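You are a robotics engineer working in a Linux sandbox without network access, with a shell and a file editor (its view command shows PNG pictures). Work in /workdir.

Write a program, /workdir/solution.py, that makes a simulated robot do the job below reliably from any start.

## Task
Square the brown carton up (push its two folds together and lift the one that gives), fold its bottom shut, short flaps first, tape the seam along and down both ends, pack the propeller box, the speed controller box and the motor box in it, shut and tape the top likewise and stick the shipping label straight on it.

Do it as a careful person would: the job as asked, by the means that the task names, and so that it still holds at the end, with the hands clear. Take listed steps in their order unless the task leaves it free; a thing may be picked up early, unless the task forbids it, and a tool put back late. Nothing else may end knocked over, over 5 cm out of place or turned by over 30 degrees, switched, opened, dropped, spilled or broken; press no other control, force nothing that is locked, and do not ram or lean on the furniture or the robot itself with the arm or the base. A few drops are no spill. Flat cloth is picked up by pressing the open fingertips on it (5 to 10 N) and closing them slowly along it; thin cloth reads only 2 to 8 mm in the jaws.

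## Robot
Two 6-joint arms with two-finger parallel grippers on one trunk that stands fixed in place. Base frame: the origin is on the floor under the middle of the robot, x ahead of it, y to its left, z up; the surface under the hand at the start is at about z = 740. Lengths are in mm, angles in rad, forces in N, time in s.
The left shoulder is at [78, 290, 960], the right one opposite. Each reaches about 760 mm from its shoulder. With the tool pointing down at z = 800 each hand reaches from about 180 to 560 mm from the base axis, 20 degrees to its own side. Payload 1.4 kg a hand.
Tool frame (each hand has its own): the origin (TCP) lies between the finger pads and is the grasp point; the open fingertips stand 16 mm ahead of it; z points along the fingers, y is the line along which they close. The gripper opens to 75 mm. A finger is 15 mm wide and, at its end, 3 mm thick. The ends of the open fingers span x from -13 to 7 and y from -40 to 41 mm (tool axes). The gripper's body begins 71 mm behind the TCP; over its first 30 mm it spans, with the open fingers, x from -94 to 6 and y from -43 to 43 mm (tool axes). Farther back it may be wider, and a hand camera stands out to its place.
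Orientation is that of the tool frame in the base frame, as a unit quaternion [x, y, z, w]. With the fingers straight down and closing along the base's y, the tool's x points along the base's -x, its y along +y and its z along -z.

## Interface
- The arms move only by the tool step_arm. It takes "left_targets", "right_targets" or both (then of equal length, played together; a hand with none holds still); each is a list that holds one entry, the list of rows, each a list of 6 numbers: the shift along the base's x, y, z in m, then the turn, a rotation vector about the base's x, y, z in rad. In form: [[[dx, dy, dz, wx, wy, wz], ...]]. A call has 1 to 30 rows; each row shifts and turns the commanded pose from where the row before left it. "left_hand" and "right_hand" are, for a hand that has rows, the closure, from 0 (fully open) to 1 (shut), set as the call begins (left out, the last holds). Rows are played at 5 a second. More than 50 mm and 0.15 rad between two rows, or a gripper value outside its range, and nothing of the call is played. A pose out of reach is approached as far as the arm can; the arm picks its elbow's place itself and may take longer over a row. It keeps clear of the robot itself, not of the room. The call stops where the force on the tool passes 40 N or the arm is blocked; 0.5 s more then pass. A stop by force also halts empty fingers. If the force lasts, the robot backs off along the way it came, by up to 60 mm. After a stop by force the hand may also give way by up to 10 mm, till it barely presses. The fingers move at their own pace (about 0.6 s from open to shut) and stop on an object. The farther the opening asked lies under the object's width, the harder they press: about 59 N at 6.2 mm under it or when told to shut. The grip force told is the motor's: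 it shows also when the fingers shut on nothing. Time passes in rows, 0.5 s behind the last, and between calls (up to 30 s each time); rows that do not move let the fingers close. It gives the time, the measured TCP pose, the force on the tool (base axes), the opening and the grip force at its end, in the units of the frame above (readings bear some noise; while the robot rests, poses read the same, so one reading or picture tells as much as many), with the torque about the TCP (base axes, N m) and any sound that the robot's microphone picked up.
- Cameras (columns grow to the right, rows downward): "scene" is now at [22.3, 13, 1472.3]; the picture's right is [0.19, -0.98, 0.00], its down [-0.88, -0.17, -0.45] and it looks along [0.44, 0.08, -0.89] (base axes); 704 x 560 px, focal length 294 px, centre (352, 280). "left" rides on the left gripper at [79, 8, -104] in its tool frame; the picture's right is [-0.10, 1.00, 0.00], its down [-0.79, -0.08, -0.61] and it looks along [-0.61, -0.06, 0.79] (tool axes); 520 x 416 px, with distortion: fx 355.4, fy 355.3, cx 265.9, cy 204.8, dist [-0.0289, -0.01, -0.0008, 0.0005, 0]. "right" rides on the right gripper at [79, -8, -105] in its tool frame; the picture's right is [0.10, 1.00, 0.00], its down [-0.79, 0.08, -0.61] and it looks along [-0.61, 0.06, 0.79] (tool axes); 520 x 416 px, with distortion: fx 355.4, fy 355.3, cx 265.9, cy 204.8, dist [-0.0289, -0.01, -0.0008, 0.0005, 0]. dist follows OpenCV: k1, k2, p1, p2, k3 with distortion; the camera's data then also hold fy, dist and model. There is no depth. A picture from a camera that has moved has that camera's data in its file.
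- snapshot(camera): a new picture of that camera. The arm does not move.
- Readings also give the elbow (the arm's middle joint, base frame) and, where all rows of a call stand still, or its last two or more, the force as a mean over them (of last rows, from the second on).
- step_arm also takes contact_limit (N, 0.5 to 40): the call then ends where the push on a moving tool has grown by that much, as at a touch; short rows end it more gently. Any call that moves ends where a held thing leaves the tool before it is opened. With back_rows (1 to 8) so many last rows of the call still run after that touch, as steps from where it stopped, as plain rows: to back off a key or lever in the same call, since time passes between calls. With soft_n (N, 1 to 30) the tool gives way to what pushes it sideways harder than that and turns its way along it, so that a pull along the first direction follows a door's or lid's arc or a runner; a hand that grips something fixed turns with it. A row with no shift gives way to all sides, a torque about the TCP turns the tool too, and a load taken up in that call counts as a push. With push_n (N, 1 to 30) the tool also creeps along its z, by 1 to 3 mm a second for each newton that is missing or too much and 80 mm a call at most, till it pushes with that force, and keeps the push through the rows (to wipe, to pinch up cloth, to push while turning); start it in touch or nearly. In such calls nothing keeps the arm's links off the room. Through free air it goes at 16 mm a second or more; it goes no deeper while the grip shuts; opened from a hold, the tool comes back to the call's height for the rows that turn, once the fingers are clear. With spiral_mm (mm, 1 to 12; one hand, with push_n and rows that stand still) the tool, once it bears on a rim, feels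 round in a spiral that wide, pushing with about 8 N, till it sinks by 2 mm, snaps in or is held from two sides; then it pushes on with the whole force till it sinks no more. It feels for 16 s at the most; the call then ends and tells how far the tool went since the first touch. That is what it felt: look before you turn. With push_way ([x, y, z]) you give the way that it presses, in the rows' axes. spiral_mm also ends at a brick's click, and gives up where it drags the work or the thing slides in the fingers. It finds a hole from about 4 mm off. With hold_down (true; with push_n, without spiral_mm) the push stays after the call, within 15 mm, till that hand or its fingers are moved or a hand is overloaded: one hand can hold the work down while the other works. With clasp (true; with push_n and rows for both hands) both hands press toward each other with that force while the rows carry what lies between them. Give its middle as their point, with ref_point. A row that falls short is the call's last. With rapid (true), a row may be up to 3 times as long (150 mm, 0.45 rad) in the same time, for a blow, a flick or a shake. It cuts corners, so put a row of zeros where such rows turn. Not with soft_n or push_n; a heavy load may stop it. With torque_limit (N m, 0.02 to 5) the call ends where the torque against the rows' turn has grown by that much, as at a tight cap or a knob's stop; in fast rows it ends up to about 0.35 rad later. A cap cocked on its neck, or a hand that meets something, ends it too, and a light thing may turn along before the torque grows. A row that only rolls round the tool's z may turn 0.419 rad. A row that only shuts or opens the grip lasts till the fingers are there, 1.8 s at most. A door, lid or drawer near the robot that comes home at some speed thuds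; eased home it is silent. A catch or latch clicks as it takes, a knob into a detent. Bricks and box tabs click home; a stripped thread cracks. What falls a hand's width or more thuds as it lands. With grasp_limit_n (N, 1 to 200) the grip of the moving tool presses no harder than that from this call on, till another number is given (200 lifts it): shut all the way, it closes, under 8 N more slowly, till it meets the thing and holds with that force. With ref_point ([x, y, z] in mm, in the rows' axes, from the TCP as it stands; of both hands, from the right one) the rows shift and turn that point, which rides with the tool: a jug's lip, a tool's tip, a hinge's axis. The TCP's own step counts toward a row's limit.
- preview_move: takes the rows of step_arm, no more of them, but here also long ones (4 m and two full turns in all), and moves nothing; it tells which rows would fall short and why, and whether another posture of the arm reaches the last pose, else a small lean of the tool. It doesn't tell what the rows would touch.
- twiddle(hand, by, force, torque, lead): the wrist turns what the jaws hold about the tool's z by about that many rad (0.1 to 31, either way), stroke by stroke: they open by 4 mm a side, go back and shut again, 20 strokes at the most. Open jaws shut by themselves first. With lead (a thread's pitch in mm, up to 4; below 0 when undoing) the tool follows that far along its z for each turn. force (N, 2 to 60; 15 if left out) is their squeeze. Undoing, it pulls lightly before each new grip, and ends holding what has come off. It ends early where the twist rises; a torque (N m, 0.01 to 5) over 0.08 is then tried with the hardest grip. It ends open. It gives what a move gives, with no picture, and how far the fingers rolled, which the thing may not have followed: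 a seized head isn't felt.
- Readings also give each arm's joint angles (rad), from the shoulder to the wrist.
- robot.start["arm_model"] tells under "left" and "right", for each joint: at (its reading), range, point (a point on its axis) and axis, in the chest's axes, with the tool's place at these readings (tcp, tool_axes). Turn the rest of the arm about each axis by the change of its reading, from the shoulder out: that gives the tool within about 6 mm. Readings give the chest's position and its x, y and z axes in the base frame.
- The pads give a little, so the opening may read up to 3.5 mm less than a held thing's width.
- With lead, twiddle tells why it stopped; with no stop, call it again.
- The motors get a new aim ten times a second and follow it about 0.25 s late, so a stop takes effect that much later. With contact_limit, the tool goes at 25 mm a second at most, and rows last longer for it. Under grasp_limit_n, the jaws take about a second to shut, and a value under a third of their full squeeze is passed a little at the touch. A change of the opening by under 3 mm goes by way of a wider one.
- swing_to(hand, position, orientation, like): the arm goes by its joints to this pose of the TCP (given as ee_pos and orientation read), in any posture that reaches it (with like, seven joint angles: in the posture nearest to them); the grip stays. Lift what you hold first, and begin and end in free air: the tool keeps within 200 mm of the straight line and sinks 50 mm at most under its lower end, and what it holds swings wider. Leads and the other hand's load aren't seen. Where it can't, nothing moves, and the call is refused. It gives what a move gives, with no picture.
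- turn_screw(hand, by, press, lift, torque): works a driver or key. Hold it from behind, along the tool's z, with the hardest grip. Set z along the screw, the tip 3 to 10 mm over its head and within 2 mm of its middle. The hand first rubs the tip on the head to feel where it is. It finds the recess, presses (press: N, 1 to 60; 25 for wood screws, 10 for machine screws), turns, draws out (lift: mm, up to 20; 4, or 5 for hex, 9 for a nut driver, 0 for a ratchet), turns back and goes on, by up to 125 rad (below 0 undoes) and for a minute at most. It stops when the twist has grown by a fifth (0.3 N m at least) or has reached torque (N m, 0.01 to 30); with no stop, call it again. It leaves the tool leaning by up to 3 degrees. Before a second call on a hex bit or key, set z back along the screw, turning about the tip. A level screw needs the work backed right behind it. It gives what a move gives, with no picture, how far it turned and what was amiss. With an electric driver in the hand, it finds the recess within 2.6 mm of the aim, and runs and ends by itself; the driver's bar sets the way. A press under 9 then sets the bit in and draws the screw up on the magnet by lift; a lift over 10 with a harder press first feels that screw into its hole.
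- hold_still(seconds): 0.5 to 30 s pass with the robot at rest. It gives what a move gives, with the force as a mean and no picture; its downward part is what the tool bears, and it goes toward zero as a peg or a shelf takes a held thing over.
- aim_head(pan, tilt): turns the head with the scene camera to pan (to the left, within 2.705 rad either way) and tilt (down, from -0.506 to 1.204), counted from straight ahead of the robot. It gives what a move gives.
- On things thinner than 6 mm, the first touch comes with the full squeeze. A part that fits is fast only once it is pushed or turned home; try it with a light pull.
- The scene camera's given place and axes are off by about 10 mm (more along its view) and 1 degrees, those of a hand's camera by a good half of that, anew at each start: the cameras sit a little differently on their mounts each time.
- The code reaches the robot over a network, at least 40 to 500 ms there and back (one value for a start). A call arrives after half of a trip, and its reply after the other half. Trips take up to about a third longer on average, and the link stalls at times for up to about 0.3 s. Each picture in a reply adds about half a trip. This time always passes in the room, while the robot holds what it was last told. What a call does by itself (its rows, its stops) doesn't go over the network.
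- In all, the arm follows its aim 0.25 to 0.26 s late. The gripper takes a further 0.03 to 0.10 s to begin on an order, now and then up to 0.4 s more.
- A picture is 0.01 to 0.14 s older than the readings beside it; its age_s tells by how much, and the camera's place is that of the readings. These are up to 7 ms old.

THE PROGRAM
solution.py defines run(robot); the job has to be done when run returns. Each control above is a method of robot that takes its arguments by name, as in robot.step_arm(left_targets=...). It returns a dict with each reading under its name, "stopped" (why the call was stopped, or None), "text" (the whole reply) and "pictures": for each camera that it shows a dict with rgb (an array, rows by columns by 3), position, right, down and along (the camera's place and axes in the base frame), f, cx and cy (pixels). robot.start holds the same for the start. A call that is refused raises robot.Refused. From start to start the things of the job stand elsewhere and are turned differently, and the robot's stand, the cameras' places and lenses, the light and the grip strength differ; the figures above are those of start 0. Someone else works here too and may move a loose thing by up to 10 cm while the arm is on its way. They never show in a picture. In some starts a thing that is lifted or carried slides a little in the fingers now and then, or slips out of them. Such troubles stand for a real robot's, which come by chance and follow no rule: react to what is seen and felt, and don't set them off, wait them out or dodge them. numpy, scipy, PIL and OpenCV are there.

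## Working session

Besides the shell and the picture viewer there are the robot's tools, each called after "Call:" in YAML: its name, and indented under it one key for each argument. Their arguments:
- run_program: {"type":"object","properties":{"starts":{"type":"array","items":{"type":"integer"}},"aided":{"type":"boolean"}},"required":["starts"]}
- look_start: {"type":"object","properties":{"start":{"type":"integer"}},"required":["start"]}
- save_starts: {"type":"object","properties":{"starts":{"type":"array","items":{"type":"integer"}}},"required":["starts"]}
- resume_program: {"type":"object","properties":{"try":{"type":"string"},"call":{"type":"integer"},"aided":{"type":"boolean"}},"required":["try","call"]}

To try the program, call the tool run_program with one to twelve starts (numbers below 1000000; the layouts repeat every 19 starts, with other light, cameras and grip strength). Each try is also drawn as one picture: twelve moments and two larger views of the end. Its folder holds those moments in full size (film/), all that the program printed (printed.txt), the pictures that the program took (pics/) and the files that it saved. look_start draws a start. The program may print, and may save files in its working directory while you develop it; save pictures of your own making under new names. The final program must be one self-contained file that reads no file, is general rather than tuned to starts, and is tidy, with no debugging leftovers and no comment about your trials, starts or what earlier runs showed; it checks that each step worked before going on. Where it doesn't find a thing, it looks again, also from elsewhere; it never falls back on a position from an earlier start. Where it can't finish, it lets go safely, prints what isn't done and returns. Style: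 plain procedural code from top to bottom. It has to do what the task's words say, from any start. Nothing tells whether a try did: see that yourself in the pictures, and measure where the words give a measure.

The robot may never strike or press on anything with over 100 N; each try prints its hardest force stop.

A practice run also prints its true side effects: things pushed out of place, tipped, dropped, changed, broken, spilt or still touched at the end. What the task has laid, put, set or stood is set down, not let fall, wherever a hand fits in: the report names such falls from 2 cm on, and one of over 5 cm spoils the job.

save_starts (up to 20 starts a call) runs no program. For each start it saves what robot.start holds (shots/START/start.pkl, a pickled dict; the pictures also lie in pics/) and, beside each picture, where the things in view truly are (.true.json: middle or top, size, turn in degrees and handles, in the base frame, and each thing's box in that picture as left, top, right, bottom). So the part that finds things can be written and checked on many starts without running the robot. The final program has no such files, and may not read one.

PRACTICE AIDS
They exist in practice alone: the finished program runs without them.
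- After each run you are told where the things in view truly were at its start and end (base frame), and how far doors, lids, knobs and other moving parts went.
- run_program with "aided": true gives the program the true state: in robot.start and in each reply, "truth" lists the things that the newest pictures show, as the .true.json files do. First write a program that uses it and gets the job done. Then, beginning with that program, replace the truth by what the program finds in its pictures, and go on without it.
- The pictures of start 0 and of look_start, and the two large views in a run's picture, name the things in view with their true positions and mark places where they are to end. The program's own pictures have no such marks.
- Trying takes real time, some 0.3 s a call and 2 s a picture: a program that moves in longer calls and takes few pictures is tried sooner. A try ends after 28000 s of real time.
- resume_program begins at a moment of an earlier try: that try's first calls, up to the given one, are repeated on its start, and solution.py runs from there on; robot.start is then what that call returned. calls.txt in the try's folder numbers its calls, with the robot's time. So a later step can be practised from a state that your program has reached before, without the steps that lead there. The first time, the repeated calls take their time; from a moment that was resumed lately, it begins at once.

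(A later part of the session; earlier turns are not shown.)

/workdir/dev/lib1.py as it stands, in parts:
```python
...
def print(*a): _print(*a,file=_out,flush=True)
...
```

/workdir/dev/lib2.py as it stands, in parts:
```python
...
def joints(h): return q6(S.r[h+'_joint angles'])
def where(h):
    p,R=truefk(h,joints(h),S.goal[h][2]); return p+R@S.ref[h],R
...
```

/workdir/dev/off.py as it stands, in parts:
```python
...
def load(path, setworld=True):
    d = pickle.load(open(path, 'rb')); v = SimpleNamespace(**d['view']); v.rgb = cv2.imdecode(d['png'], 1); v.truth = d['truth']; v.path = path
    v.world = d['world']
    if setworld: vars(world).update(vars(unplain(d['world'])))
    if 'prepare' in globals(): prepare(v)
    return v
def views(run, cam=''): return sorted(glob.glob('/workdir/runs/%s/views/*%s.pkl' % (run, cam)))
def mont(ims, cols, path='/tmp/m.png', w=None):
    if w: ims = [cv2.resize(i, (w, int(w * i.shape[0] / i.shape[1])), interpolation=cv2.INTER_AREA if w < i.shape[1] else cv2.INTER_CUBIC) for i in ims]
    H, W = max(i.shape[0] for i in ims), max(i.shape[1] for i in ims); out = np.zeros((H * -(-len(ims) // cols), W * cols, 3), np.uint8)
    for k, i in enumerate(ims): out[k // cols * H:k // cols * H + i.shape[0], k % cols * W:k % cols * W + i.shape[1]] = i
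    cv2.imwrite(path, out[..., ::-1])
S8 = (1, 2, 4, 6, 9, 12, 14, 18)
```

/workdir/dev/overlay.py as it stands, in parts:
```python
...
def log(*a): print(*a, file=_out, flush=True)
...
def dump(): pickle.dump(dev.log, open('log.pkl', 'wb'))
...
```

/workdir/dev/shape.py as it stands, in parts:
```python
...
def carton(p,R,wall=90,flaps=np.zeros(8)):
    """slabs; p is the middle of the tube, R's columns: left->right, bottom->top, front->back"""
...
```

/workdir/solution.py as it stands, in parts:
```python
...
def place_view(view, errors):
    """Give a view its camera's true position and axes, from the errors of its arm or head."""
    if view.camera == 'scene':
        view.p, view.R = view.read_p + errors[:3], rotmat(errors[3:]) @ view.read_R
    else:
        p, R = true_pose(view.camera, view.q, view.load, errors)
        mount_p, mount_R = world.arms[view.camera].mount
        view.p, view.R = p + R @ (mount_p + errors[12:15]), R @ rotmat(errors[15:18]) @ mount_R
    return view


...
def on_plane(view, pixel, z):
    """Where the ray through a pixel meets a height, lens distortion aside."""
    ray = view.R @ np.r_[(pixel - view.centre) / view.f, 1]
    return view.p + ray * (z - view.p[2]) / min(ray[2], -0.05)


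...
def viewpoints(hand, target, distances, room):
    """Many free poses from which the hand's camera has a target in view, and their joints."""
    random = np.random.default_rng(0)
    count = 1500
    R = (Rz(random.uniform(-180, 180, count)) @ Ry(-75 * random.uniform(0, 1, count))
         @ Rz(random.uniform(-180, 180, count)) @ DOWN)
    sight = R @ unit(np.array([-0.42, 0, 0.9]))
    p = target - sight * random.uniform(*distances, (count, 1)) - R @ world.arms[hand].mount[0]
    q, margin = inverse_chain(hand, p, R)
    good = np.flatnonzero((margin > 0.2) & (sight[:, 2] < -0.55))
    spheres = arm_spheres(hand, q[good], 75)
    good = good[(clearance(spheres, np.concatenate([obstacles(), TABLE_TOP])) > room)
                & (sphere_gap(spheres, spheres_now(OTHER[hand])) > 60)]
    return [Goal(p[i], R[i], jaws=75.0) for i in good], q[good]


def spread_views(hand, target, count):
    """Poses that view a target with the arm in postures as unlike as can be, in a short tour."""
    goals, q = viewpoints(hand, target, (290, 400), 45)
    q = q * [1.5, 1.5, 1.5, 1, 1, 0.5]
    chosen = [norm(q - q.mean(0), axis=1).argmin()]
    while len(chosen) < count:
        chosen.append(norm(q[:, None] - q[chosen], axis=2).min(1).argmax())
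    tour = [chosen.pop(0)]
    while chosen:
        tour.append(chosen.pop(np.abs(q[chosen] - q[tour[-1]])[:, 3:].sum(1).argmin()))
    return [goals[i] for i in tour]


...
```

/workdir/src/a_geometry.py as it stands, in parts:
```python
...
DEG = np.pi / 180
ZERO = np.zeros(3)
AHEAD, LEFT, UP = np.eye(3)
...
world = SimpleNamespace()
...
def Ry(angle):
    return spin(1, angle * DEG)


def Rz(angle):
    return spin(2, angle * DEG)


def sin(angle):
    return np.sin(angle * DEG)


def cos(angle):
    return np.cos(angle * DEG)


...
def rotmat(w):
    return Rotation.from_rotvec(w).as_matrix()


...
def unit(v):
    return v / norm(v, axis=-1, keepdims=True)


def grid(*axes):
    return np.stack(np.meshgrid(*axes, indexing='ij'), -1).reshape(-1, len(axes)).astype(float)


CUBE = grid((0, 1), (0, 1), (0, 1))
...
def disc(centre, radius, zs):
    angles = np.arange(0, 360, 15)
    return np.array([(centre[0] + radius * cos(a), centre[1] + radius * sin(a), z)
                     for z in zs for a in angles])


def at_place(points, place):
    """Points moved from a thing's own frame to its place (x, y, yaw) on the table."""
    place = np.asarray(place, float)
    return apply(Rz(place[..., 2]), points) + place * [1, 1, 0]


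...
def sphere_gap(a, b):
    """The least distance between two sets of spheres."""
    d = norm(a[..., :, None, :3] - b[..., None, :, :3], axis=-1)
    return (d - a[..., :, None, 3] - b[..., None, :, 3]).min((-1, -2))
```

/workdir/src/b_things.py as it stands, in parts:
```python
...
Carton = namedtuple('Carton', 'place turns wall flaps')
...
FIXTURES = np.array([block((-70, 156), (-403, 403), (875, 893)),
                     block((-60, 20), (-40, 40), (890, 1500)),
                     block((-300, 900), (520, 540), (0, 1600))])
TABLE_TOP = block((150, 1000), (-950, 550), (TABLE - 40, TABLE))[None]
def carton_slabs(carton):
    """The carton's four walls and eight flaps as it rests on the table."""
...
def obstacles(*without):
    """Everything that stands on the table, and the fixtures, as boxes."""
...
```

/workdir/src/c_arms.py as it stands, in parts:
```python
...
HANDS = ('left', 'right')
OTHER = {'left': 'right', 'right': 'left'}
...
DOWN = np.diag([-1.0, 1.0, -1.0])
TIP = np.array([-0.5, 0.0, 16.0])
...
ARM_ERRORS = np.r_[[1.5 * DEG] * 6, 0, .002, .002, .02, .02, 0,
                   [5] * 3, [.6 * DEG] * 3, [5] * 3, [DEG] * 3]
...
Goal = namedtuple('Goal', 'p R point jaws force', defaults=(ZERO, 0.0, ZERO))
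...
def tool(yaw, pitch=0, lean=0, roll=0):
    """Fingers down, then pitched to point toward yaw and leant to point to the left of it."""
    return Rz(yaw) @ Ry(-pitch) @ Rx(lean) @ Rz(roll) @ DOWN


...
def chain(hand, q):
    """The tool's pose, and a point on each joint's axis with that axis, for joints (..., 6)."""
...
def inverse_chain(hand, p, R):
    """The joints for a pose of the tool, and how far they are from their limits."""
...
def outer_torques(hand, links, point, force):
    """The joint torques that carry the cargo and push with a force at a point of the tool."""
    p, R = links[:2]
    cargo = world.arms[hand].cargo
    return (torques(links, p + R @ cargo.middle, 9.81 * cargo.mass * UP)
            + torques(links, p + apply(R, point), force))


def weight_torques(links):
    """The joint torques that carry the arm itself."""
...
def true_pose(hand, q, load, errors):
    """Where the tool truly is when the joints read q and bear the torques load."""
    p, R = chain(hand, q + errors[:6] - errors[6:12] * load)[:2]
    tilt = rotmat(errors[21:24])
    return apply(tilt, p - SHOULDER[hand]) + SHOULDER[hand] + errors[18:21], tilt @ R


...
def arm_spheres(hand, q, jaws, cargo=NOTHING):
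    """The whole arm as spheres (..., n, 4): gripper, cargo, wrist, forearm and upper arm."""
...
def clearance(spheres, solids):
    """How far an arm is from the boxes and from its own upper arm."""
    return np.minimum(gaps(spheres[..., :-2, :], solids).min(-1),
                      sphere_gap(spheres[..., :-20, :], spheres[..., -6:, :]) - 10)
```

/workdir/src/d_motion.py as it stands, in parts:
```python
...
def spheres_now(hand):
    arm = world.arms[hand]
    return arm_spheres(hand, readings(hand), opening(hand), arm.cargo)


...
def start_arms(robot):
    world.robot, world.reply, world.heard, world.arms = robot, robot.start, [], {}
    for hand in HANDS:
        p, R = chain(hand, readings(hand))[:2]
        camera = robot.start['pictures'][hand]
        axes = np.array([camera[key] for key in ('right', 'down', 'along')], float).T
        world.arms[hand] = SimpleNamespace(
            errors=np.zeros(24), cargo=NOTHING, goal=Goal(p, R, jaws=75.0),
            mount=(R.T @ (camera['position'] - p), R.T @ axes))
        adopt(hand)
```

View /tmp/m.png

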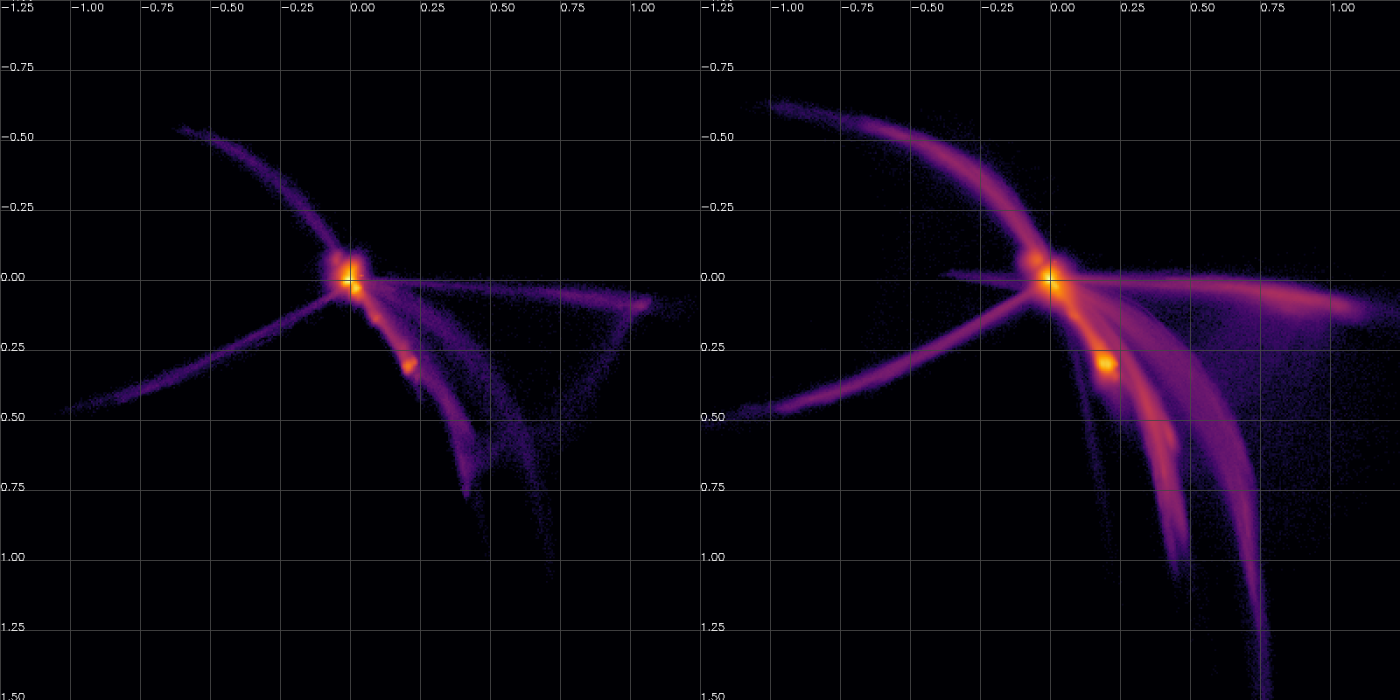

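```bash
cd /workdir && cat > src/e_vision.py <<'EOF'

# ------------------------------------------------------------------ seeing

# The ranges of hue, saturation and brightness; the table's brightness is 1.
COLOURS = {'card': ((25, 45), (.2, .85), (.08, 2)), 'tape': ((22, 38), (.54, 1), (.15, 2)),
           'red': ((-14, 11), (.33, 1), (.15, 2)), 'orange': ((11, 26), (.33, 1), (.2, 2)),
           'green': ((120, 170), (.26, 1), (.12, 2)), 'blue': ((198, 235), (.33, 1), (.27, 2)),
           'dark': ((-60, 300), (0, .4), (0, .62)), 'light': ((-60, 300), (0, .16), (.45, 3))}
HEAD_ERRORS = np.r_[8, 8, 12, [DEG] * 3]


def place_view(view, errors):
    """Give a view its camera's true position and axes, from the errors of its arm or head."""
    if view.camera == 'scene':
        view.p, view.R = view.read_p + errors[:3], view.read_R @ rotmat(errors[3:])
    else:
        p, R = true_pose(view.camera, view.q, view.load, errors)
        mount_p, mount_R = world.arms[view.camera].mount
        view.p, view.R = p + R @ (mount_p + errors[12:15]), R @ rotmat(errors[15:18]) @ mount_R
    return view


def project(view, points):
    local = (points - view.p) @ view.R
    xy = local[..., :2] / np.maximum(local[..., 2:], 20)
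    k1, k2, p1, p2 = view.dist
    r2 = np.minimum((xy ** 2).sum(-1, keepdims=True), 2)
    near = np.clip(xy, -1.5, 1.5)
    skew = 2 * near * (near @ [[p2], [p1]]) + r2 * [p2, p1]
    return (xy * (1 + k1 * r2 + k2 * r2 ** 2) + skew) * view.f + view.centre


def on_plane(view, pixel, z):
    """Where the ray through a pixel meets a height, lens distortion aside."""
    ray = view.R @ np.r_[(pixel - view.centre) / view.f, 1]
    return view.p + ray * (z - view.p[2]) / min(ray[2], -0.05)


def paint(mask, corners, value=1):
    hull = cv2.convexHull((16 * corners).astype(np.int32))
    cv2.fillConvexPoly(mask, hull, value, shift=4)


def silhouette(view, solids):
    mask = np.zeros(view.rgb.shape[:2], np.uint8)
    for solid in solids:
        paint(mask, project(view, solid))
    return mask > 0


def prepare(view):
    """Balance a view's colours on the grey table and mark what the robot hides."""
    pixels = view.rgb[::4, ::4].reshape(-1, 3).astype(float)
    grey = pixels[np.ptp(pixels, axis=1) <= 0.2 * pixels.max(1)]
    white = np.median(grey[grey.sum(1) >= np.percentile(grey.sum(1), 65)], 0)
    view.image = (view.rgb / white).astype(np.float32)
    view.hsv = cv2.cvtColor(cv2.GaussianBlur(view.image, (0, 0), 0.6), cv2.COLOR_RGB2HSV)
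    view.hsv[..., 0] = (view.hsv[..., 0] + 60) % 360 - 60
    hidden = silhouette(view, FIXTURES[:1] + 8 * AHEAD if view.camera == 'scene' else []).astype(np.uint8)
    for hand, spheres in view.arms.items():
        for sphere in spheres[:17] if hand == view.camera else spheres:
            if (sphere[:3] - view.p) @ view.R[:, 2] > sphere[3] + 25:
                across = np.linalg.svd((sphere[:3] - view.p)[None])[2][1:]
                paint(hidden, project(view, sphere[:3] + disc(ZERO, sphere[3], [0])[:, :2] @ across))
    view.hidden = hidden > 0
    return view


def take(camera):
    picture = world.robot.snapshot(camera=camera)['pictures'][camera]
    view = SimpleNamespace(
        camera=camera, rgb=picture['rgb'], read_p=np.array(picture['position'], float),
        read_R=np.array([picture[key] for key in ('right', 'down', 'along')], float).T,
        f=np.array([picture['f'], picture.get('fy', picture['f'])]),
        centre=np.array([picture['cx'], picture['cy']]), dist=picture.get('dist', np.zeros(4))[:4],
        arms={hand: spheres_now(hand) for hand in HANDS})
    if camera == 'scene':
        return prepare(place_view(view, world.head_errors))
    arm = world.arms[camera]
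    R = view.read_R @ arm.mount[1].T
    view.q = inverse_chain(camera, view.read_p - R @ arm.mount[0], R)[0]
    links = chain(camera, view.q)
    view.load = weight_torques(links) + outer_torques(camera, links, arm.goal.point, arm.goal.force)
    return prepare(place_view(view, arm.errors))


def shows(view, colour):
    low, high = np.array(COLOURS[colour]).T
    return ((view.hsv >= low) & (view.hsv <= high)).all(-1)


def evidence(view, colour, unsure=()):
    """For each pixel 1 where it has the colour, -1 where it has not, and 0 where there is doubt."""
    found = shows(view, colour)
    doubt = view.hidden | (shows(view, 'dark') & (view.hsv[..., 2] < 0.4) & ~found)
    if colour != 'dark':
        doubt &= ~found
    doubt |= found & silhouette(view, unsure)
    return np.where(doubt, 0, np.where(found, 1, -1)).astype(np.float32)


def blobs(view, marks, z, count=3):
    """The middles of the largest patches of evidence, as places at a height."""
    mask = cv2.morphologyEx((marks > 0).astype(np.uint8), cv2.MORPH_OPEN, np.ones((2, 2)))
    _, _, stats, middles = cv2.connectedComponentsWithStats(mask)
    order = 1 + np.argsort(-stats[1:, 4])
    places = [on_plane(view, middles[i], z) for i in order if stats[i, 4] > 20]
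    return [p[:2] for p in places if 150 < p[0] < 850 and -950 < p[1] < 520][:count]


def scorer(view, marks, around, reach, size=220):
    """A function that sums the evidence under solids, less their holes, near some points."""
    uv = project(view, (around.reshape(-1, 1, 3) + reach * (2 * CUBE - 1) * [1, 1, 0]).reshape(-1, 3))
    low, high = np.maximum(uv.min(0), 0), np.minimum(uv.max(0), marks.shape[::-1])
    scale = size / max(*(high - low), 10)
    patch = cv2.warpAffine(cv2.GaussianBlur(marks, (0, 0), 0.8), scale * np.c_[np.eye(2), -low], (size, size))

    def score(solids, holes=()):
        mask = np.zeros((size, size), np.uint8)
        for value, parts in ((1, solids), (0, holes)):
            for part in parts:
                paint(mask, (project(view, part) - low) * scale, value)
        return float(cv2.mean(patch, mask)[0] * cv2.countNonZero(mask)) / scale ** 2
    return score


def climb(score, x, steps, halvings=5):
    """The nearest peak of a score, by a pattern search."""
    x, steps = np.array(x, float), np.diag(np.array(steps, float))
    best = score(x)
    for _ in range(halvings):
        for _ in range(12):
            before = best
            for step in np.vstack([steps, -steps]):
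                value = score(x + step)
                if value > best:
                    best, x = value, x + step
            if best == before:
                break
        steps /= 2
    return x, best


def outline(view, solids, spacing):
    """Points along the silhouette of boxes: their box, its corners' weights and outward normals."""
    index, weights, normals = [], [], []
    corners = project(view, solids)
    for i, uv in enumerate(corners):
        hull = cv2.convexHull(uv.astype(np.float32), returnPoints=False)[:, 0]
        for a, b in zip(hull, np.roll(hull, 1)):
            run = uv[b] - uv[a]
            count = int(min(norm(run), 700) / spacing)
            t = (np.arange(count)[:, None] + 0.5) / max(count, 1)
            index += [i] * count
            weights += list((1 - t) * np.eye(8)[a] + t * np.eye(8)[b])
            normals += [unit(run[::-1] * [-1, 1])] * count
    index, weights, normals = np.array(index, int), np.reshape(weights, (-1, 8)), np.reshape(normals, (-1, 2))
    uv = project(view, (weights[:, None] @ solids[index])[:, 0])
    covered = silhouette(view, solids)
    keep = ((uv > 6) & (uv < np.array(covered.shape[::-1]) - 7)).all(1)
    for distance in (2, 3.5, 6):
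        x, y = np.round((uv + distance * normals) * keep[:, None]).astype(int).T
        keep &= ~covered[y, x] & ~view.hidden[y, x]
    return index[keep], weights[keep], normals[keep], uv[keep]


def card_edges(view, solids, reach):
    """Where the card really meets a light background along the outline of the boxes."""
    index, weights, normals, uv = outline(view, solids, 4 if view.camera == 'scene' else 8)
    t = np.arange(-reach - 4, reach + 4.1, 0.5)
    at = (np.vstack([uv, [0, 0]])[:, None] + t[:, None] * np.vstack([normals, [0, 0]])[:, None]).astype(np.float32)
    layers = np.dstack([view.image[..., 2], shows(view, 'card'), shows(view, 'light')]).astype(np.float32)
    blue, card, light = np.moveaxis(cv2.blur(cv2.remap(layers, at, None, cv2.INTER_LINEAR), (3, 1))[:-1], -1, 0)
    rise = blue[:, 9:-7] - blue[:, 7:-9]
    fits = (np.maximum(card[:, :-16], card[:, 3:-13]) > 0.6) & (light[:, 14:-2] > 0.6)
    score = rise * fits * (1 - 0.5 * np.abs(t[8:-8]) / reach)
    row, k = np.arange(len(uv)), 1 + score[:, 1:-1].argmax(1)
    a, b, c = (rise[row, k + d] for d in (-1, 0, 1))
    offset = t[8 + k] + 0.5 * np.clip(0.5 * (a - c) / np.minimum(a - 2 * b + c, -1e-6), -1, 1)
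    good = score[row, k] > 0.05
    return SimpleNamespace(view=view, index=index[good], weights=weights[good], normals=normals[good],
                           uv=(uv + offset[:, None] * normals)[good], sought=len(uv))


def edge_misses(edges, solids):
    """By how many pixels the boxes' outline misses each edge point."""
    points = (edges.weights[:, None] @ solids[edges.index])[:, 0]
    return ((project(edges.view, points) - edges.uv) * edges.normals).sum(1)


def softened(misses, scale=0.7):
    """Residuals in which gross misses count for little."""
    return np.sign(misses) * scale * np.sqrt(np.log1p((misses / scale) ** 2))


def viewpoints(hand, target, distances, room):
    """Many free poses from which the hand's camera has a target in view, and their joints."""
    random = np.random.default_rng(0)
    count = 1500
    R = (Rz(random.uniform(-180, 180, count)) @ Ry(-75 * random.uniform(0, 1, count))
         @ Rz(random.uniform(-180, 180, count)) @ DOWN)
    sight = R @ unit(np.array([-0.42, 0, 0.9]))
    p = target - sight * random.uniform(*distances, (count, 1)) - R @ world.arms[hand].mount[0]
    q, margin = inverse_chain(hand, p, R)
    good = np.flatnonzero((margin > 0.2) & (sight[:, 2] < -0.55))
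    spheres = arm_spheres(hand, q[good], 75)
    good = good[(clearance(spheres, np.concatenate([obstacles(), TABLE_TOP])) > room)
                & (sphere_gap(spheres, spheres_now(OTHER[hand])) > 60)]
    return [Goal(p[i], R[i], jaws=75.0) for i in good], q[good]


def spread_views(hand, target, count):
    """Poses that view a target with the arm in postures as unlike as can be, in a short tour."""
    goals, q = viewpoints(hand, target, (290, 400), 45)
    q = q * [1.5, 1.5, 1.5, 1, 1, 0.5]
    chosen = [norm(q - q.mean(0), axis=1).argmin()]
    while len(chosen) < count:
        chosen.append(norm(q[:, None] - q[chosen], axis=2).min(1).argmax())
    tour = [chosen.pop(0)]
    while chosen:
        tour.append(chosen.pop(np.abs(q[chosen] - q[tour[-1]])[:, 3:].sum(1).argmin()))
    return [goals[i] for i in tour]


def fit_errors(views):
    """The errors of both arms and of the head with which all views show one and the same carton."""
    shape = carton_slabs(world.carton._replace(place=ZERO))
    spread = np.r_[ARM_ERRORS, ARM_ERRORS, HEAD_ERRORS, 100, 100, 100]

    def placed(x):
        errors = dict(zip((*HANDS, 'scene', 'carton'), np.split(x * spread, (24, 48, 54))))
        for view in views:
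            place_view(view, errors[view.camera])
        return errors, at_place(shape, world.carton.place + errors['carton'])

    def residuals(x):
        solids = placed(x)[1]
        return np.concatenate([x] + [softened(edge_misses(e, solids), reach / 2) * 0.5 for e in edges])

    edges, x, reach = [], np.zeros(57), 4
    for view in views:
        score = scorer(view, evidence(view, 'card'), placed(x)[1], 100)
        shift = climb(lambda d: score(at_place(shape, world.carton.place + d[:3]) + d[3] * UP),
                      np.zeros(4), (16, 16, 4, 8))[0]
        edges.append(card_edges(view, at_place(shape, world.carton.place + shift[:3]) + shift[3] * UP, 10))
    for reach in (8, 4, 2):
        x = least_squares(residuals, x, max_nfev=8).x
        errors, solids = placed(x)
        edges = [card_edges(view, solids, reach + 1) for view in views]
    return errors, edges, solids
EOF
cat > /tmp/t.py <<'EOF'
exec(open('/workdir/dev/off.py').read())
import time
for s in (1,4):
    vs=[load(p) for p in views('042_start%d'%s)]
    use=[vs[0]]+[v for v in vs if v.camera=='left'][:12]+[v for v in vs if v.camera=='right'][:12]
    t0=time.time(); E,edges,solids=fit_errors(use); print(s,time.time()-t0,E['carton'])
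    for h in HANDS: print(E[h][:6]/DEG,E[h][6:12]/DEG,E[h][12:15],E[h][15:18]/DEG,E[h][18:21],E[h][21:]/DEG)
    print(E['scene'][:3],E['scene'][3:]/DEG)
    print(' '.join('%d/%d:%.2f'%(len(e.uv),e.sought,np.sqrt(np.mean(np.clip(edge_misses(e,solids),-2,2)**2))) for e in edges))
ims=[]
for e in edges[:1]+edges[1::2][:11]:
    im=e.view.rgb.copy(); im[e.view.hidden]=im[e.view.hidden]*.6+[0,0,80]
    for p,m in zip(e.uv,edge_misses(e,solids)): cv2.circle(im,tuple(p.round().astype(int)),2,(0,255,0) if abs(m)<1 else (255,0,0),-1)
    ims.append(im)
mont(ims,4,w=440)
EOF
python3 /tmp/t.py
```

```text
1 6.2577619552612305 [-2.8  5.1  0.8]
[ 0.2 -0.5  0.1  2.7  1.8  0.5] [ 0.   0.  -0.   0.8 -0.6  0. ] [1.8 5.2 1.4] [ 0.2 -0.2 -0.2] [ 3.   1.  -3.2] [ 1.4 -1.  -0.1]
[ 0.1 -0.   0.4  0.1 -1.   3.1] [ 0.   0.1 -0.   0.7  0.5  0. ] [ 6.7 -0.8 -6.5] [0.5 0.5 0.5] [-2.4 -2.  -0.6] [-0.4 -0.8  0.1]
[-1.5  2.6 -3.6] [-0.3 -0.6 -1. ]
134/134:0.36 78/83:0.61 78/78:0.57 89/117:0.69 63/85:0.61 57/96:0.98 74/82:1.29 80/82:0.79 132/133:0.99 106/134:0.79 80/82:0.94 82/82:0.44 82/88:1.20 99/101:0.62 71/71:0.39 74/96:0.75 58/95:0.36 114/123:0.66 96/99:0.33 91/91:0.91 96/100:0.75 71/74:0.40 73/111:0.43 79/105:1.11 116/118:0.92
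4 6.8474249839782715 [7.5 7.9 0.6]
[-0.6 -0.5  1.1  0.4  1.5 -0.4] [-0.   0.1  0.1  0.8  1.5 -0. ] [13.2 -1.4 -6.3] [-0.1 -0.   0.1] [ 4.5 -0.3  1.3] [-0.5 -0.3  0.2]
[ 0.5 -0.4  0.5 -2.8 -1.  -1.8] [-0.   0.1  0.   0.7  1.6 -0. ] [-5.9 -2.1 -6.1] [ 0.3 -0.6 -0.2] [-3.1  1.3 -2. ] [ 0.3 -1.   0.2]
[-3.7 -2.5 -5.1] [-0.8  0.1 -1.3]
150/154:0.47 83/83:0.68 108/110:0.80 91/106:0.77 101/111:0.85 56/74:1.19 74/82:0.86 68/95:0.81 95/96:0.74 75/128:0.84 122/131:0.95 112/131:0.63 101/112:1.04 77/83:0.41 70/93:0.44 76/108:0.50 67/90:0.74 101/114:0.79 76/101:1.03 107/124:0.67 87/93:0.74 90/101:0.52 61/96:0.61 80/100:0.68 98/120:1.48
```

View /tmp/m.png

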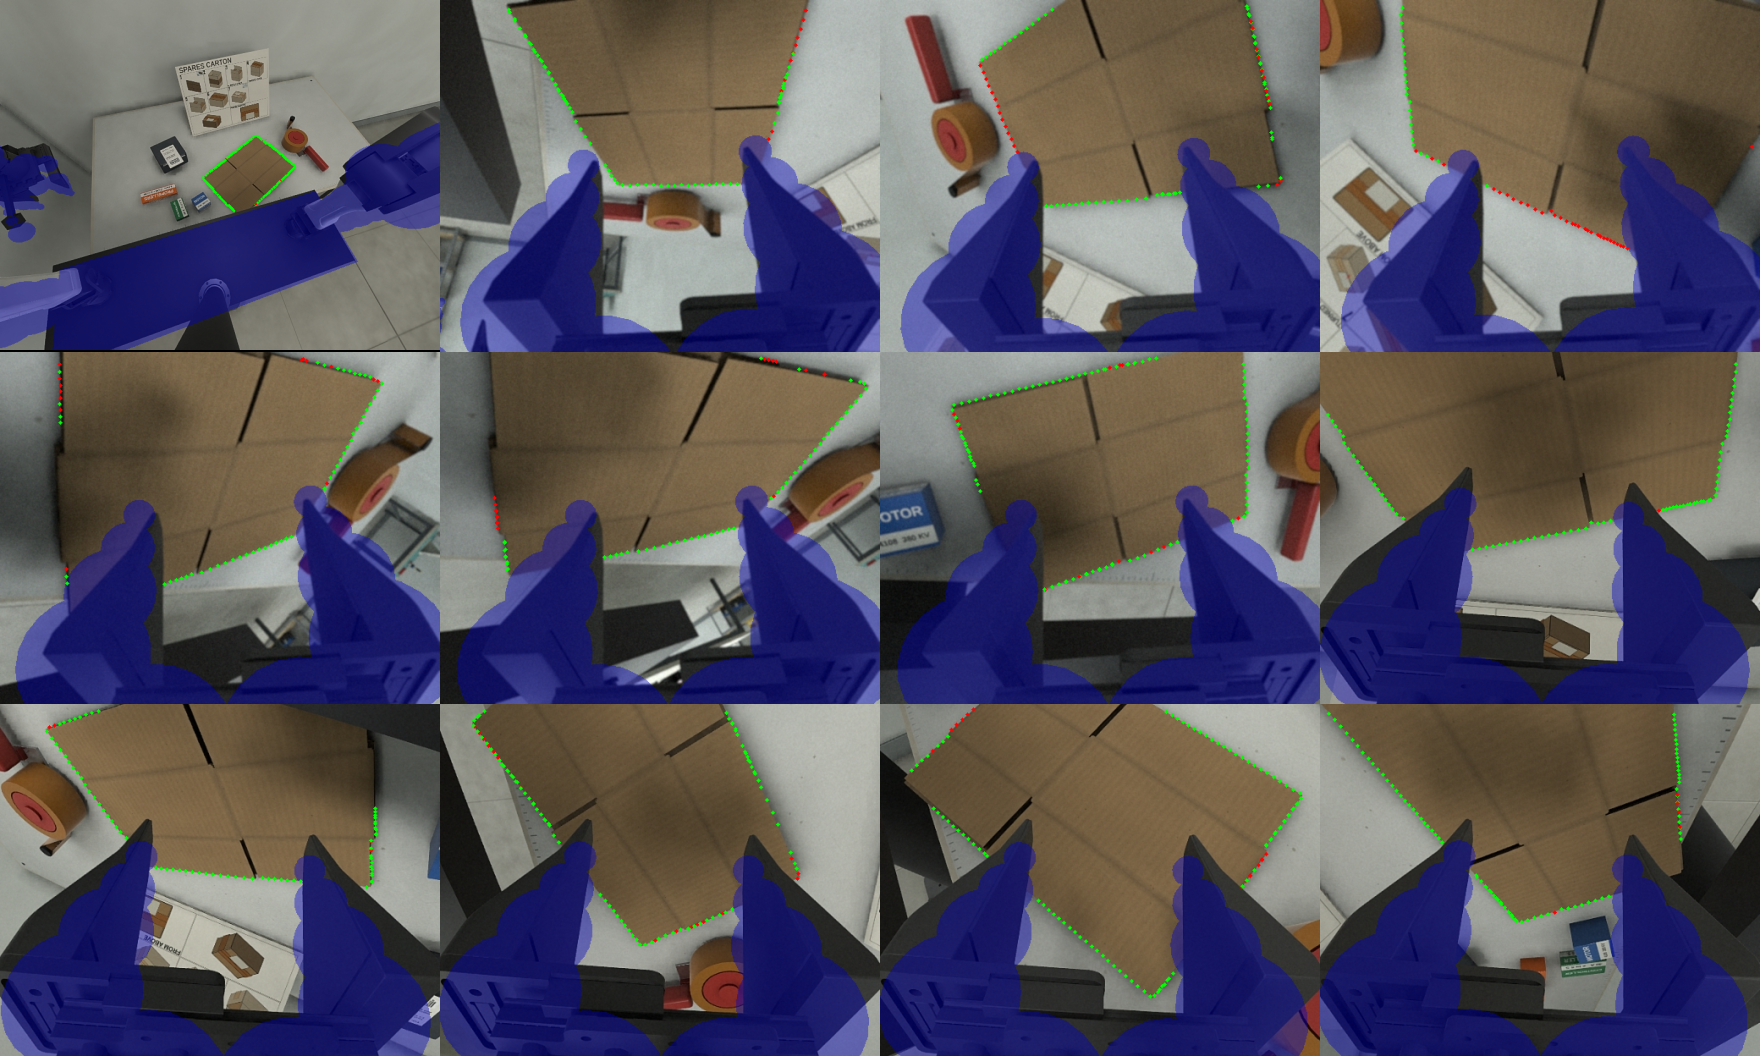

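```bash
cd /workdir && cat > /tmp/t.py <<'EOF'
exec(open('/workdir/dev/off.py').read())
ALL={}; ims=[]
for s in S8:
    vs=[load(p) for p in views('042_start%d'%s)]
    use=[vs[0]]+[v for v in vs if v.camera=='left'][:12]+[v for v in vs if v.camera=='right'][:12]
    E,edges,solids=fit_errors(use)
    L={e[0]:e for e in pickle.load(open('/workdir/runs/042_start%d/log.pkl'%s,'rb'))}
    for h in HANDS: print(s,h[0],E[h][:6]/DEG,(E[h][7:11]/DEG).round(2).tolist(),E[h][12:15],E[h][15:18]/DEG,E[h][18:21],E[h][21:]/DEG, '%.2f'%np.median(np.abs(np.concatenate([edge_misses(e,solids) for e in edges if e.view.camera==h]))))
    for h in HANDS:
        V=[v for v in use if v.camera==h]; v=V[0]; im=np.percentile([x.image for x in V],75,axis=0); im=(np.clip(im,0,1)*255).astype(np.uint8)
        p,R=true_pose(h,v.q,v.load,E[h])
        for sy in (1,-1):
            c=project(v,p+R@[0,sy*39,16]); crop=cv2.resize(cv2.getRectSubPix(im,(49,49),tuple(c)),(196,196),interpolation=cv2.INTER_CUBIC)
            for pt in grid((-3,7),(sy*37.5,sy*40.5),(16,)):
                cv2.circle(crop,tuple(((project(v,p+R@pt)-c)*4+98).astype(int)),2,(255,0,0),-1)
            ims.append(crop)
    for e in edges:
        e.view.drift=L[e.view.n][4][e.view.camera][2] if e.view.camera!='scene' else None
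        for k in ('rgb','image','hsv','hidden','world','truth'): delattr(e.view,k)
    ALL[s]=dict(E=E,edges=edges,carton=tuple(world.carton),mounts={h:world.arms[h].mount for h in HANDS})
pickle.dump(ALL,open('/tmp/all.pkl','wb')); mont(ims,8)
EOF
python3 /tmp/t.py
```

```text
1 l [ 0.2 -0.5  0.1  2.7  1.8  0.5] [0.02, -0.02, 0.81, -0.65] [1.8 5.2 1.4] [ 0.2 -0.2 -0.2] [ 3.   1.  -3.2] [ 1.4 -1.  -0.1] 0.47
1 r [ 0.1 -0.   0.4  0.1 -1.   3.1] [0.05, -0.03, 0.68, 0.52] [ 6.7 -0.8 -6.5] [0.5 0.5 0.5] [-2.4 -2.  -0.6] [-0.4 -0.8  0.1] 0.36
2 l [ 0.  -0.3  0.7  3.4  1.6  0.8] [0.01, 0.04, 0.17, 0.27] [-0.7  2.8  9.1] [-0.2 -0.1 -0.2] [ 2.6 -5.3 -6.1] [ 0.1 -0.6 -0. ] 0.55
2 r [ 0.2  0.1  1.   1.7  1.4 -0.5] [0.03, -0.0, 0.49, 1.19] [ 5.1 -3.7 -4. ] [ 0.2 -0.3  0. ] [ 1.4  5.1 -1.5] [-0.1 -0.9  0.1] 0.41
4 l [-0.6 -0.5  1.1  0.4  1.5 -0.4] [0.06, 0.06, 0.83, 1.46] [13.2 -1.4 -6.3] [-0.1 -0.   0.1] [ 4.5 -0.3  1.3] [-0.5 -0.3  0.2] 0.50
4 r [ 0.5 -0.4  0.5 -2.8 -1.  -1.8] [0.06, 0.01, 0.68, 1.57] [-5.9 -2.1 -6.1] [ 0.3 -0.6 -0.2] [-3.1  1.3 -2. ] [ 0.3 -1.   0.2] 0.45
6 l [ 0.2  0.9  0.1 -3.8 -0.8 -2.1] [0.03, 0.09, -0.22, 0.75] [ 2.1 -4.  -8.2] [ 0.2 -0.2  0.5] [-1.6 -1.1  1.7] [ 0.2 -1.1 -0.1] 0.46
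6 r [-0.3  0.3  1.  -1.5 -0.2 -0. ] [0.05, -0.08, 0.95, 1.84] [ 1.1 -2.3 -8.1] [-0.2  0.2  0.1] [0.8 1.5 0.3] [ 0.1 -1.4 -0.1] 0.52
9 l [-0.4  0.1 -0.  -0.2  0.9 -3. ] [0.05, 0.13, 0.98, 0.18] [-1.3 -0.1 11.1] [ 0.  -0.1  0.5] [-0.9  0.   3.1] [ 0.4 -0.8  0.2] 0.50
9 r [ 0.1  0.3  0.4 -1.7 -1.7 -1.5] [0.09, 0.02, 0.93, 2.5] [-5.9 -1.2 16.6] [-0.1  0.5 -0.2] [-0.8  0.5 -0.5] [ 0.1 -1.5  0. ] 0.40
12 l [-0.2  2.7 -0.1  0.5 -0.5 -2.1] [-0.04, -0.03, 0.17, 2.29] [-4.9 -2.3  2.4] [0.1 0.2 0.4] [ 1.  -0.2  1.8] [-0.6 -1.7  0.1] 0.59
12 r [ 0.6  0.1  1.1 -2.8  2.2  2.2] [0.05, 0.03, 0.56, 1.85] [1.5 1.8 1.9] [0.1 0.1 0.3] [-1.   0.1 -0. ] [ 0.3 -1.3  0.3] 0.39
14 l [ 0.   0.5  0.4  1.6  0.2 -0.9] [0.02, 0.18, 0.19, 2.12] [ 2.1  0.3 -3.4] [-0.8  0.1  0.1] [-1.2  1.8  4.3] [-0.1  0.1 -0. ] 0.74
14 r [-0.3  0.4  1.   1.5 -1.3  1.5] [0.06, 0.09, 0.43, 2.13] [-6.  -0.8 -3.5] [-0.1  0.1  0.3] [-1.8 -0.  -4.4] [-0.2 -1.9 -0.1] 0.42
18 l [-0.4 -0.6  0.8  0.4  0.4  1.5] [0.05, 0.03, 0.29, 1.57] [ 2.3  1.  -4.3] [-0.5  0.4 -0.3] [-0.8 -1.2 -4.7] [-0.3 -0.5  0.2] 0.52
18 r [ 0.1 -0.6  1.1 -2.2 -0.6 -0.6] [0.1, -0.05, 0.91, 1.08] [ 1.1 -6.  -1.4] [-0.3 -0.2  0.1] [-2.1  2.6  1. ] [-0.3 -0.9  0. ] 0.47
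```

View /tmp/m.png

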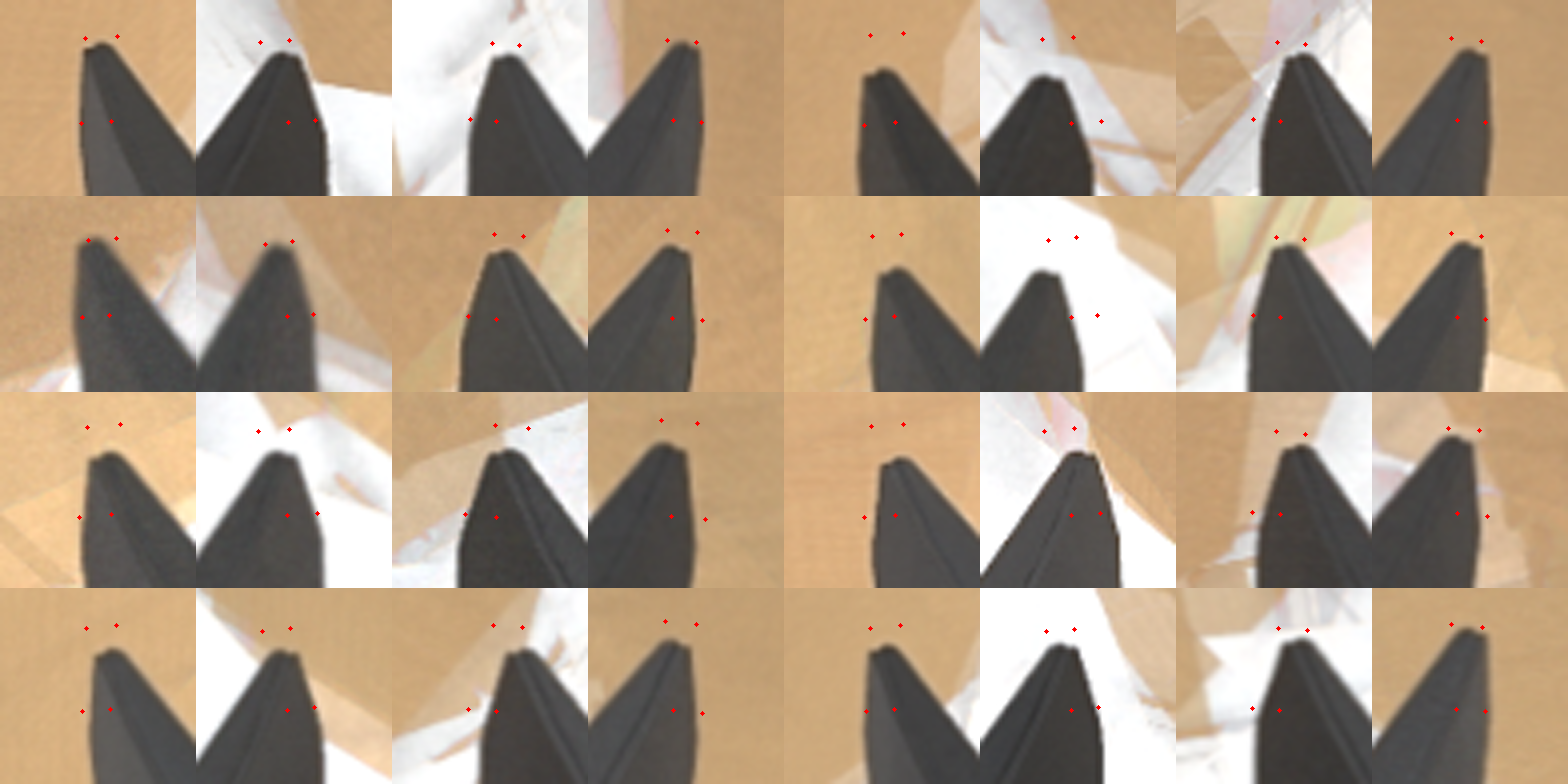

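```bash
cd /workdir && cat > /tmp/t2.py <<'EOF'
exec(open('/workdir/dev/off.py').read())
np.set_printoptions(precision=2)
ALL=pickle.load(open('/tmp/all.pkl','rb'))
def fit(s,h,extra,show=True):
    A=ALL[s]; c=Carton(*A['carton']); shape=carton_slabs(c._replace(place=ZERO)); edges=[e for e in A['edges'] if e.view.camera==h]
    q=np.array([e.view.q for e in edges]); load=np.array([e.view.load for e in edges]); drift=np.array([e.view.drift for e in edges]); mp,mR=A['mounts'][h]
    solids=at_place(shape,c.place+A['E']['carton']); P=[(e.weights[:,None]@solids[e.index])[:,0] for e in edges]
    sig=np.concatenate([ARM_ERRORS]+[EX[k] for k in extra])
    def res(x):
        y=x*sig; E=y[:24]; d={}; i=24
        for k in extra: d[k]=y[i:i+len(EX[k])]; i+=len(EX[k])
        qq=q.copy()
        if 'play' in d: qq-=d['play']*np.tanh(load/.1)
        if 'lash' in d: qq-=d['lash']*drift
        if 'gain' in d: qq+=d['gain']*(q-q.mean(0))
        if 'ecc' in d: qq+=d['ecc'][:6]*np.sin(q)+d['ecc'][6:]*np.cos(q)
        if 'ecc2' in d: qq+=d['ecc2'][:6]*np.sin(2*q)+d['ecc2'][6:]*np.cos(2*q)
        p,R=true_pose(h,qq,load,E)
        if 'len' in d:
            pts=chain(h,qq)[2]; p=p+d['len'][0]*unit(pts[:,2]-pts[:,1])+d['len'][1]*unit(pts[:,3]-pts[:,2])+d['len'][2]*unit(pts[:,4]-pts[:,3])
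        out=[x]
        for i,e in enumerate(edges):
            v=SimpleNamespace(**vars(e.view)); v.p,v.R=p[i]+R[i]@(mp+E[12:15]),R[i]@rotmat(E[15:18])@mR; Q=P[i]
            if 'f' in d: v.f=v.f*(1+d['f'][0]); v.centre=v.centre+d['f'][1:3]; v.dist=np.array(v.dist)+[d['f'][3],0,0,0]
            m=((project(v,Q)-e.uv)*e.normals).sum(1)
            if 'bias' in d: m=m+d['bias'][0]
            out.append(softened(m,1)*.5)
        return np.concatenate(out)
    r=least_squares(res,np.r_[A['E'][h]/np.maximum(ARM_ERRORS,1e-9),np.zeros(len(sig)-24)],max_nfev=6)
    return r.cost,r.x*sig
EX={'play':[.3*DEG]*6,'lash':[.3*DEG]*6,'gain':[.01]*6,'len':[3]*3,'f':[.01,3,3,.02],'bias':[1.],'ecc':[.5*DEG]*12,'ecc2':[.5*DEG]*12}
if __name__=='__main__':
  for extra in ([],['play'],['lash'],['gain'],['len'],['f'],['bias'],['ecc2']):
    R=[fit(s,h,extra) for s in S8 for h in HANDS]; X=np.array([r[1] for r in R]); u=1/DEG if extra and extra[0] in('play','lash','gain','ecc2') else 1
    print(extra,'cost %.1f'%np.mean([r[0] for r in R]),X[:,24:].mean(0)*u,X[:,24:].std(0)*u,'tilt',X[:,22].mean()/DEG,flush=True)
EOF
time python3 /tmp/t2.py
```

```text
[] cost 59.6 [] [] tilt -1.0031636549778502
['play'] cost 55.3 [-0.    0.    0.03  0.03  0.15  0.  ] [0.   0.02 0.02 0.11 0.11 0.  ] tilt -0.9751698529375437
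['lash'] cost 42.9 [0.12 0.05 0.02 0.04 0.05 0.04] [0.04 0.07 0.06 0.04 0.05 0.05] tilt -1.0390281765685818
['gain'] cost 56.5 [-0.02 -0.02  0.13  0.09 -0.02 -0.05] [0.21 0.28 0.25 0.26 0.26 0.07] tilt -0.973289395068156
['len'] cost 57.9 [0.64 0.72 0.26] [1.32 2.23 1.43] tilt -0.9109083590894769
['f'] cost 57.6 [-0.   -0.6  -1.21  0.  ] [0.   1.7  1.29 0.01] tilt -0.9843932477434074
['bias'] cost 58.2 [-0.74] [0.39] tilt -0.8838047484716031
['ecc2'] cost 48.5 [-0.1   0.09 -0.1   0.15  0.27 -0.    0.03  0.05 -0.02 -0.1  -0.01  0.02] [0.33 0.24 0.17 0.25 0.19 0.1  0.12 0.21 0.21 0.23 0.16 0.08] tilt -0.9489129930198646
real	0m18.130s
user	0m35.438s
sys	0m0.139s
```

```bash
cd /workdir && cat > /tmp/t3.py <<'EOF'
__name__='x'
exec(open('/tmp/t2.py').read())
LASH=np.array([.12,.05,.03,.04,.05,.04])*DEG
for A in ALL.values():
    for e in A['edges']:
        if e.view.camera!='scene': e.view.q=e.view.q-LASH*e.view.drift
for extra in ([],['play'],['ecc'],['ecc2'],['gain'],['bias']):
    R=[fit(s,h,extra) for s in S8 for h in HANDS]; X=np.array([r[1] for r in R]); u=1/DEG if extra and extra[0] in('play','lash','gain','ecc2','ecc') else 1
    print(extra,'cost %.1f'%np.mean([r[0] for r in R]),X[:,24:].mean(0)*u,X[:,24:].std(0)*u,flush=True)
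    if not extra:
        for k in (0,1): print(' mean',X[k::2,:6].mean(0)/DEG,X[k::2,6:12].mean(0)/DEG,X[k::2,21:24].mean(0)/DEG,'\n std',X[k::2,:6].std(0)/DEG,X[k::2,6:12].std(0)/DEG,X[k::2,12:15].std(0),X[k::2,15:18].std(0)/DEG,X[k::2,18:21].std(0),X[k::2,21:24].std(0)/DEG)
# split-half check on working poses
G={'right':[Goal(np.array([420,-320,744.]),tool(0,0,45),TIP),Goal(np.array([420,-250,900.]),tool(0,0,30,-90),TIP),Goal(np.array([430,-150,770.]),tool(90,0,0),TIP)],
   'left':[Goal(np.array([420,20,744.]),tool(0,0,-48),TIP),Goal(np.array([420,-40,900.]),tool(0,0,-30,90),TIP),Goal(np.array([520,100,817.]),tool(0,60,0,90),TIP)]}
for h in HANDS:
    D=[]
    for s in S8:
        full=ALL[s]['edges']; own=[e for e in full if e.view.camera==h]; P=[]
        for part in (own[::2],own[1::2]):
            ALL[s]['edges']=part; E=fit(s,h,[])[1]; row=[]
            for g in G[h]:
                q=inverse_chain(h,g.p-g.R@g.point,g.R)[0]; p,R=true_pose(h,q,weight_torques(chain(h,q)),E); row.append(p+R@TIP)
            P.append(row)
        ALL[s]['edges']=full; D.append((np.array(P[0])-P[1])/2)
    print(h,np.sqrt(np.mean(np.array(D)**2,0)).round(1).tolist(),np.abs(D).max())
EOF
time python3 /tmp/t3.py
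```

```text
[] cost 49.9 [] []
 mean [-0.11  0.38  0.09  0.8   0.56 -0.6 ] [0.   0.03 0.07 0.3  0.8  0.  ] [ 0.12 -0.84  0.05] 
 std [0.25 0.89 0.44 2.   0.89 1.53] [0.   0.03 0.03 0.18 0.71 0.  ] [4.92 2.86 5.6 ] [0.28 0.17 0.31] [2.91 2.13 2.35] [0.4  0.57 0.11]
 mean [ 0.14 -0.03  0.63 -0.89 -0.29  0.25] [0.   0.06 0.01 0.62 1.25 0.  ] [-0.04 -1.16  0.06] 
 std [0.31 0.21 0.33 1.66 1.28 1.73] [0.   0.02 0.05 0.19 0.48 0.  ] [4.9  2.29 7.31] [0.27 0.35 0.23] [1.64 2.06 1.67] [0.24 0.3  0.14]
['play'] cost 45.7 [-0.    0.01  0.02  0.07  0.11  0.  ] [0.   0.02 0.02 0.1  0.14 0.  ]
['ecc'] cost 43.0 [ 0.02  0.08  0.25  0.19  0.07 -0.04 -0.07  0.18 -0.19  0.04  0.14  0.02] [0.16 0.1  0.23 0.23 0.28 0.07 0.22 0.29 0.19 0.25 0.16 0.11]
['ecc2'] cost 40.6 [-0.06  0.11 -0.14  0.12  0.22 -0.02 -0.04  0.01 -0.06 -0.09  0.01  0.02] [0.11 0.2  0.14 0.22 0.13 0.06 0.13 0.17 0.14 0.12 0.1  0.07]
['gain'] cost 47.5 [ 0.08  0.02  0.09  0.08  0.02 -0.01] [0.23 0.21 0.23 0.28 0.19 0.05]
['bias'] cost 48.3 [-0.79] [0.24]
left [[0.5, 1.2, 1.5], [0.6, 0.8, 0.9], [0.5, 1.3, 1.7]] 2.8389816544340505
right [[0.7, 0.7, 1.2], [0.8, 0.5, 1.4], [0.6, 0.4, 1.7]] 4.37998543863489
real	0m19.043s
user	0m36.591s
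sys	0m0.252s
```

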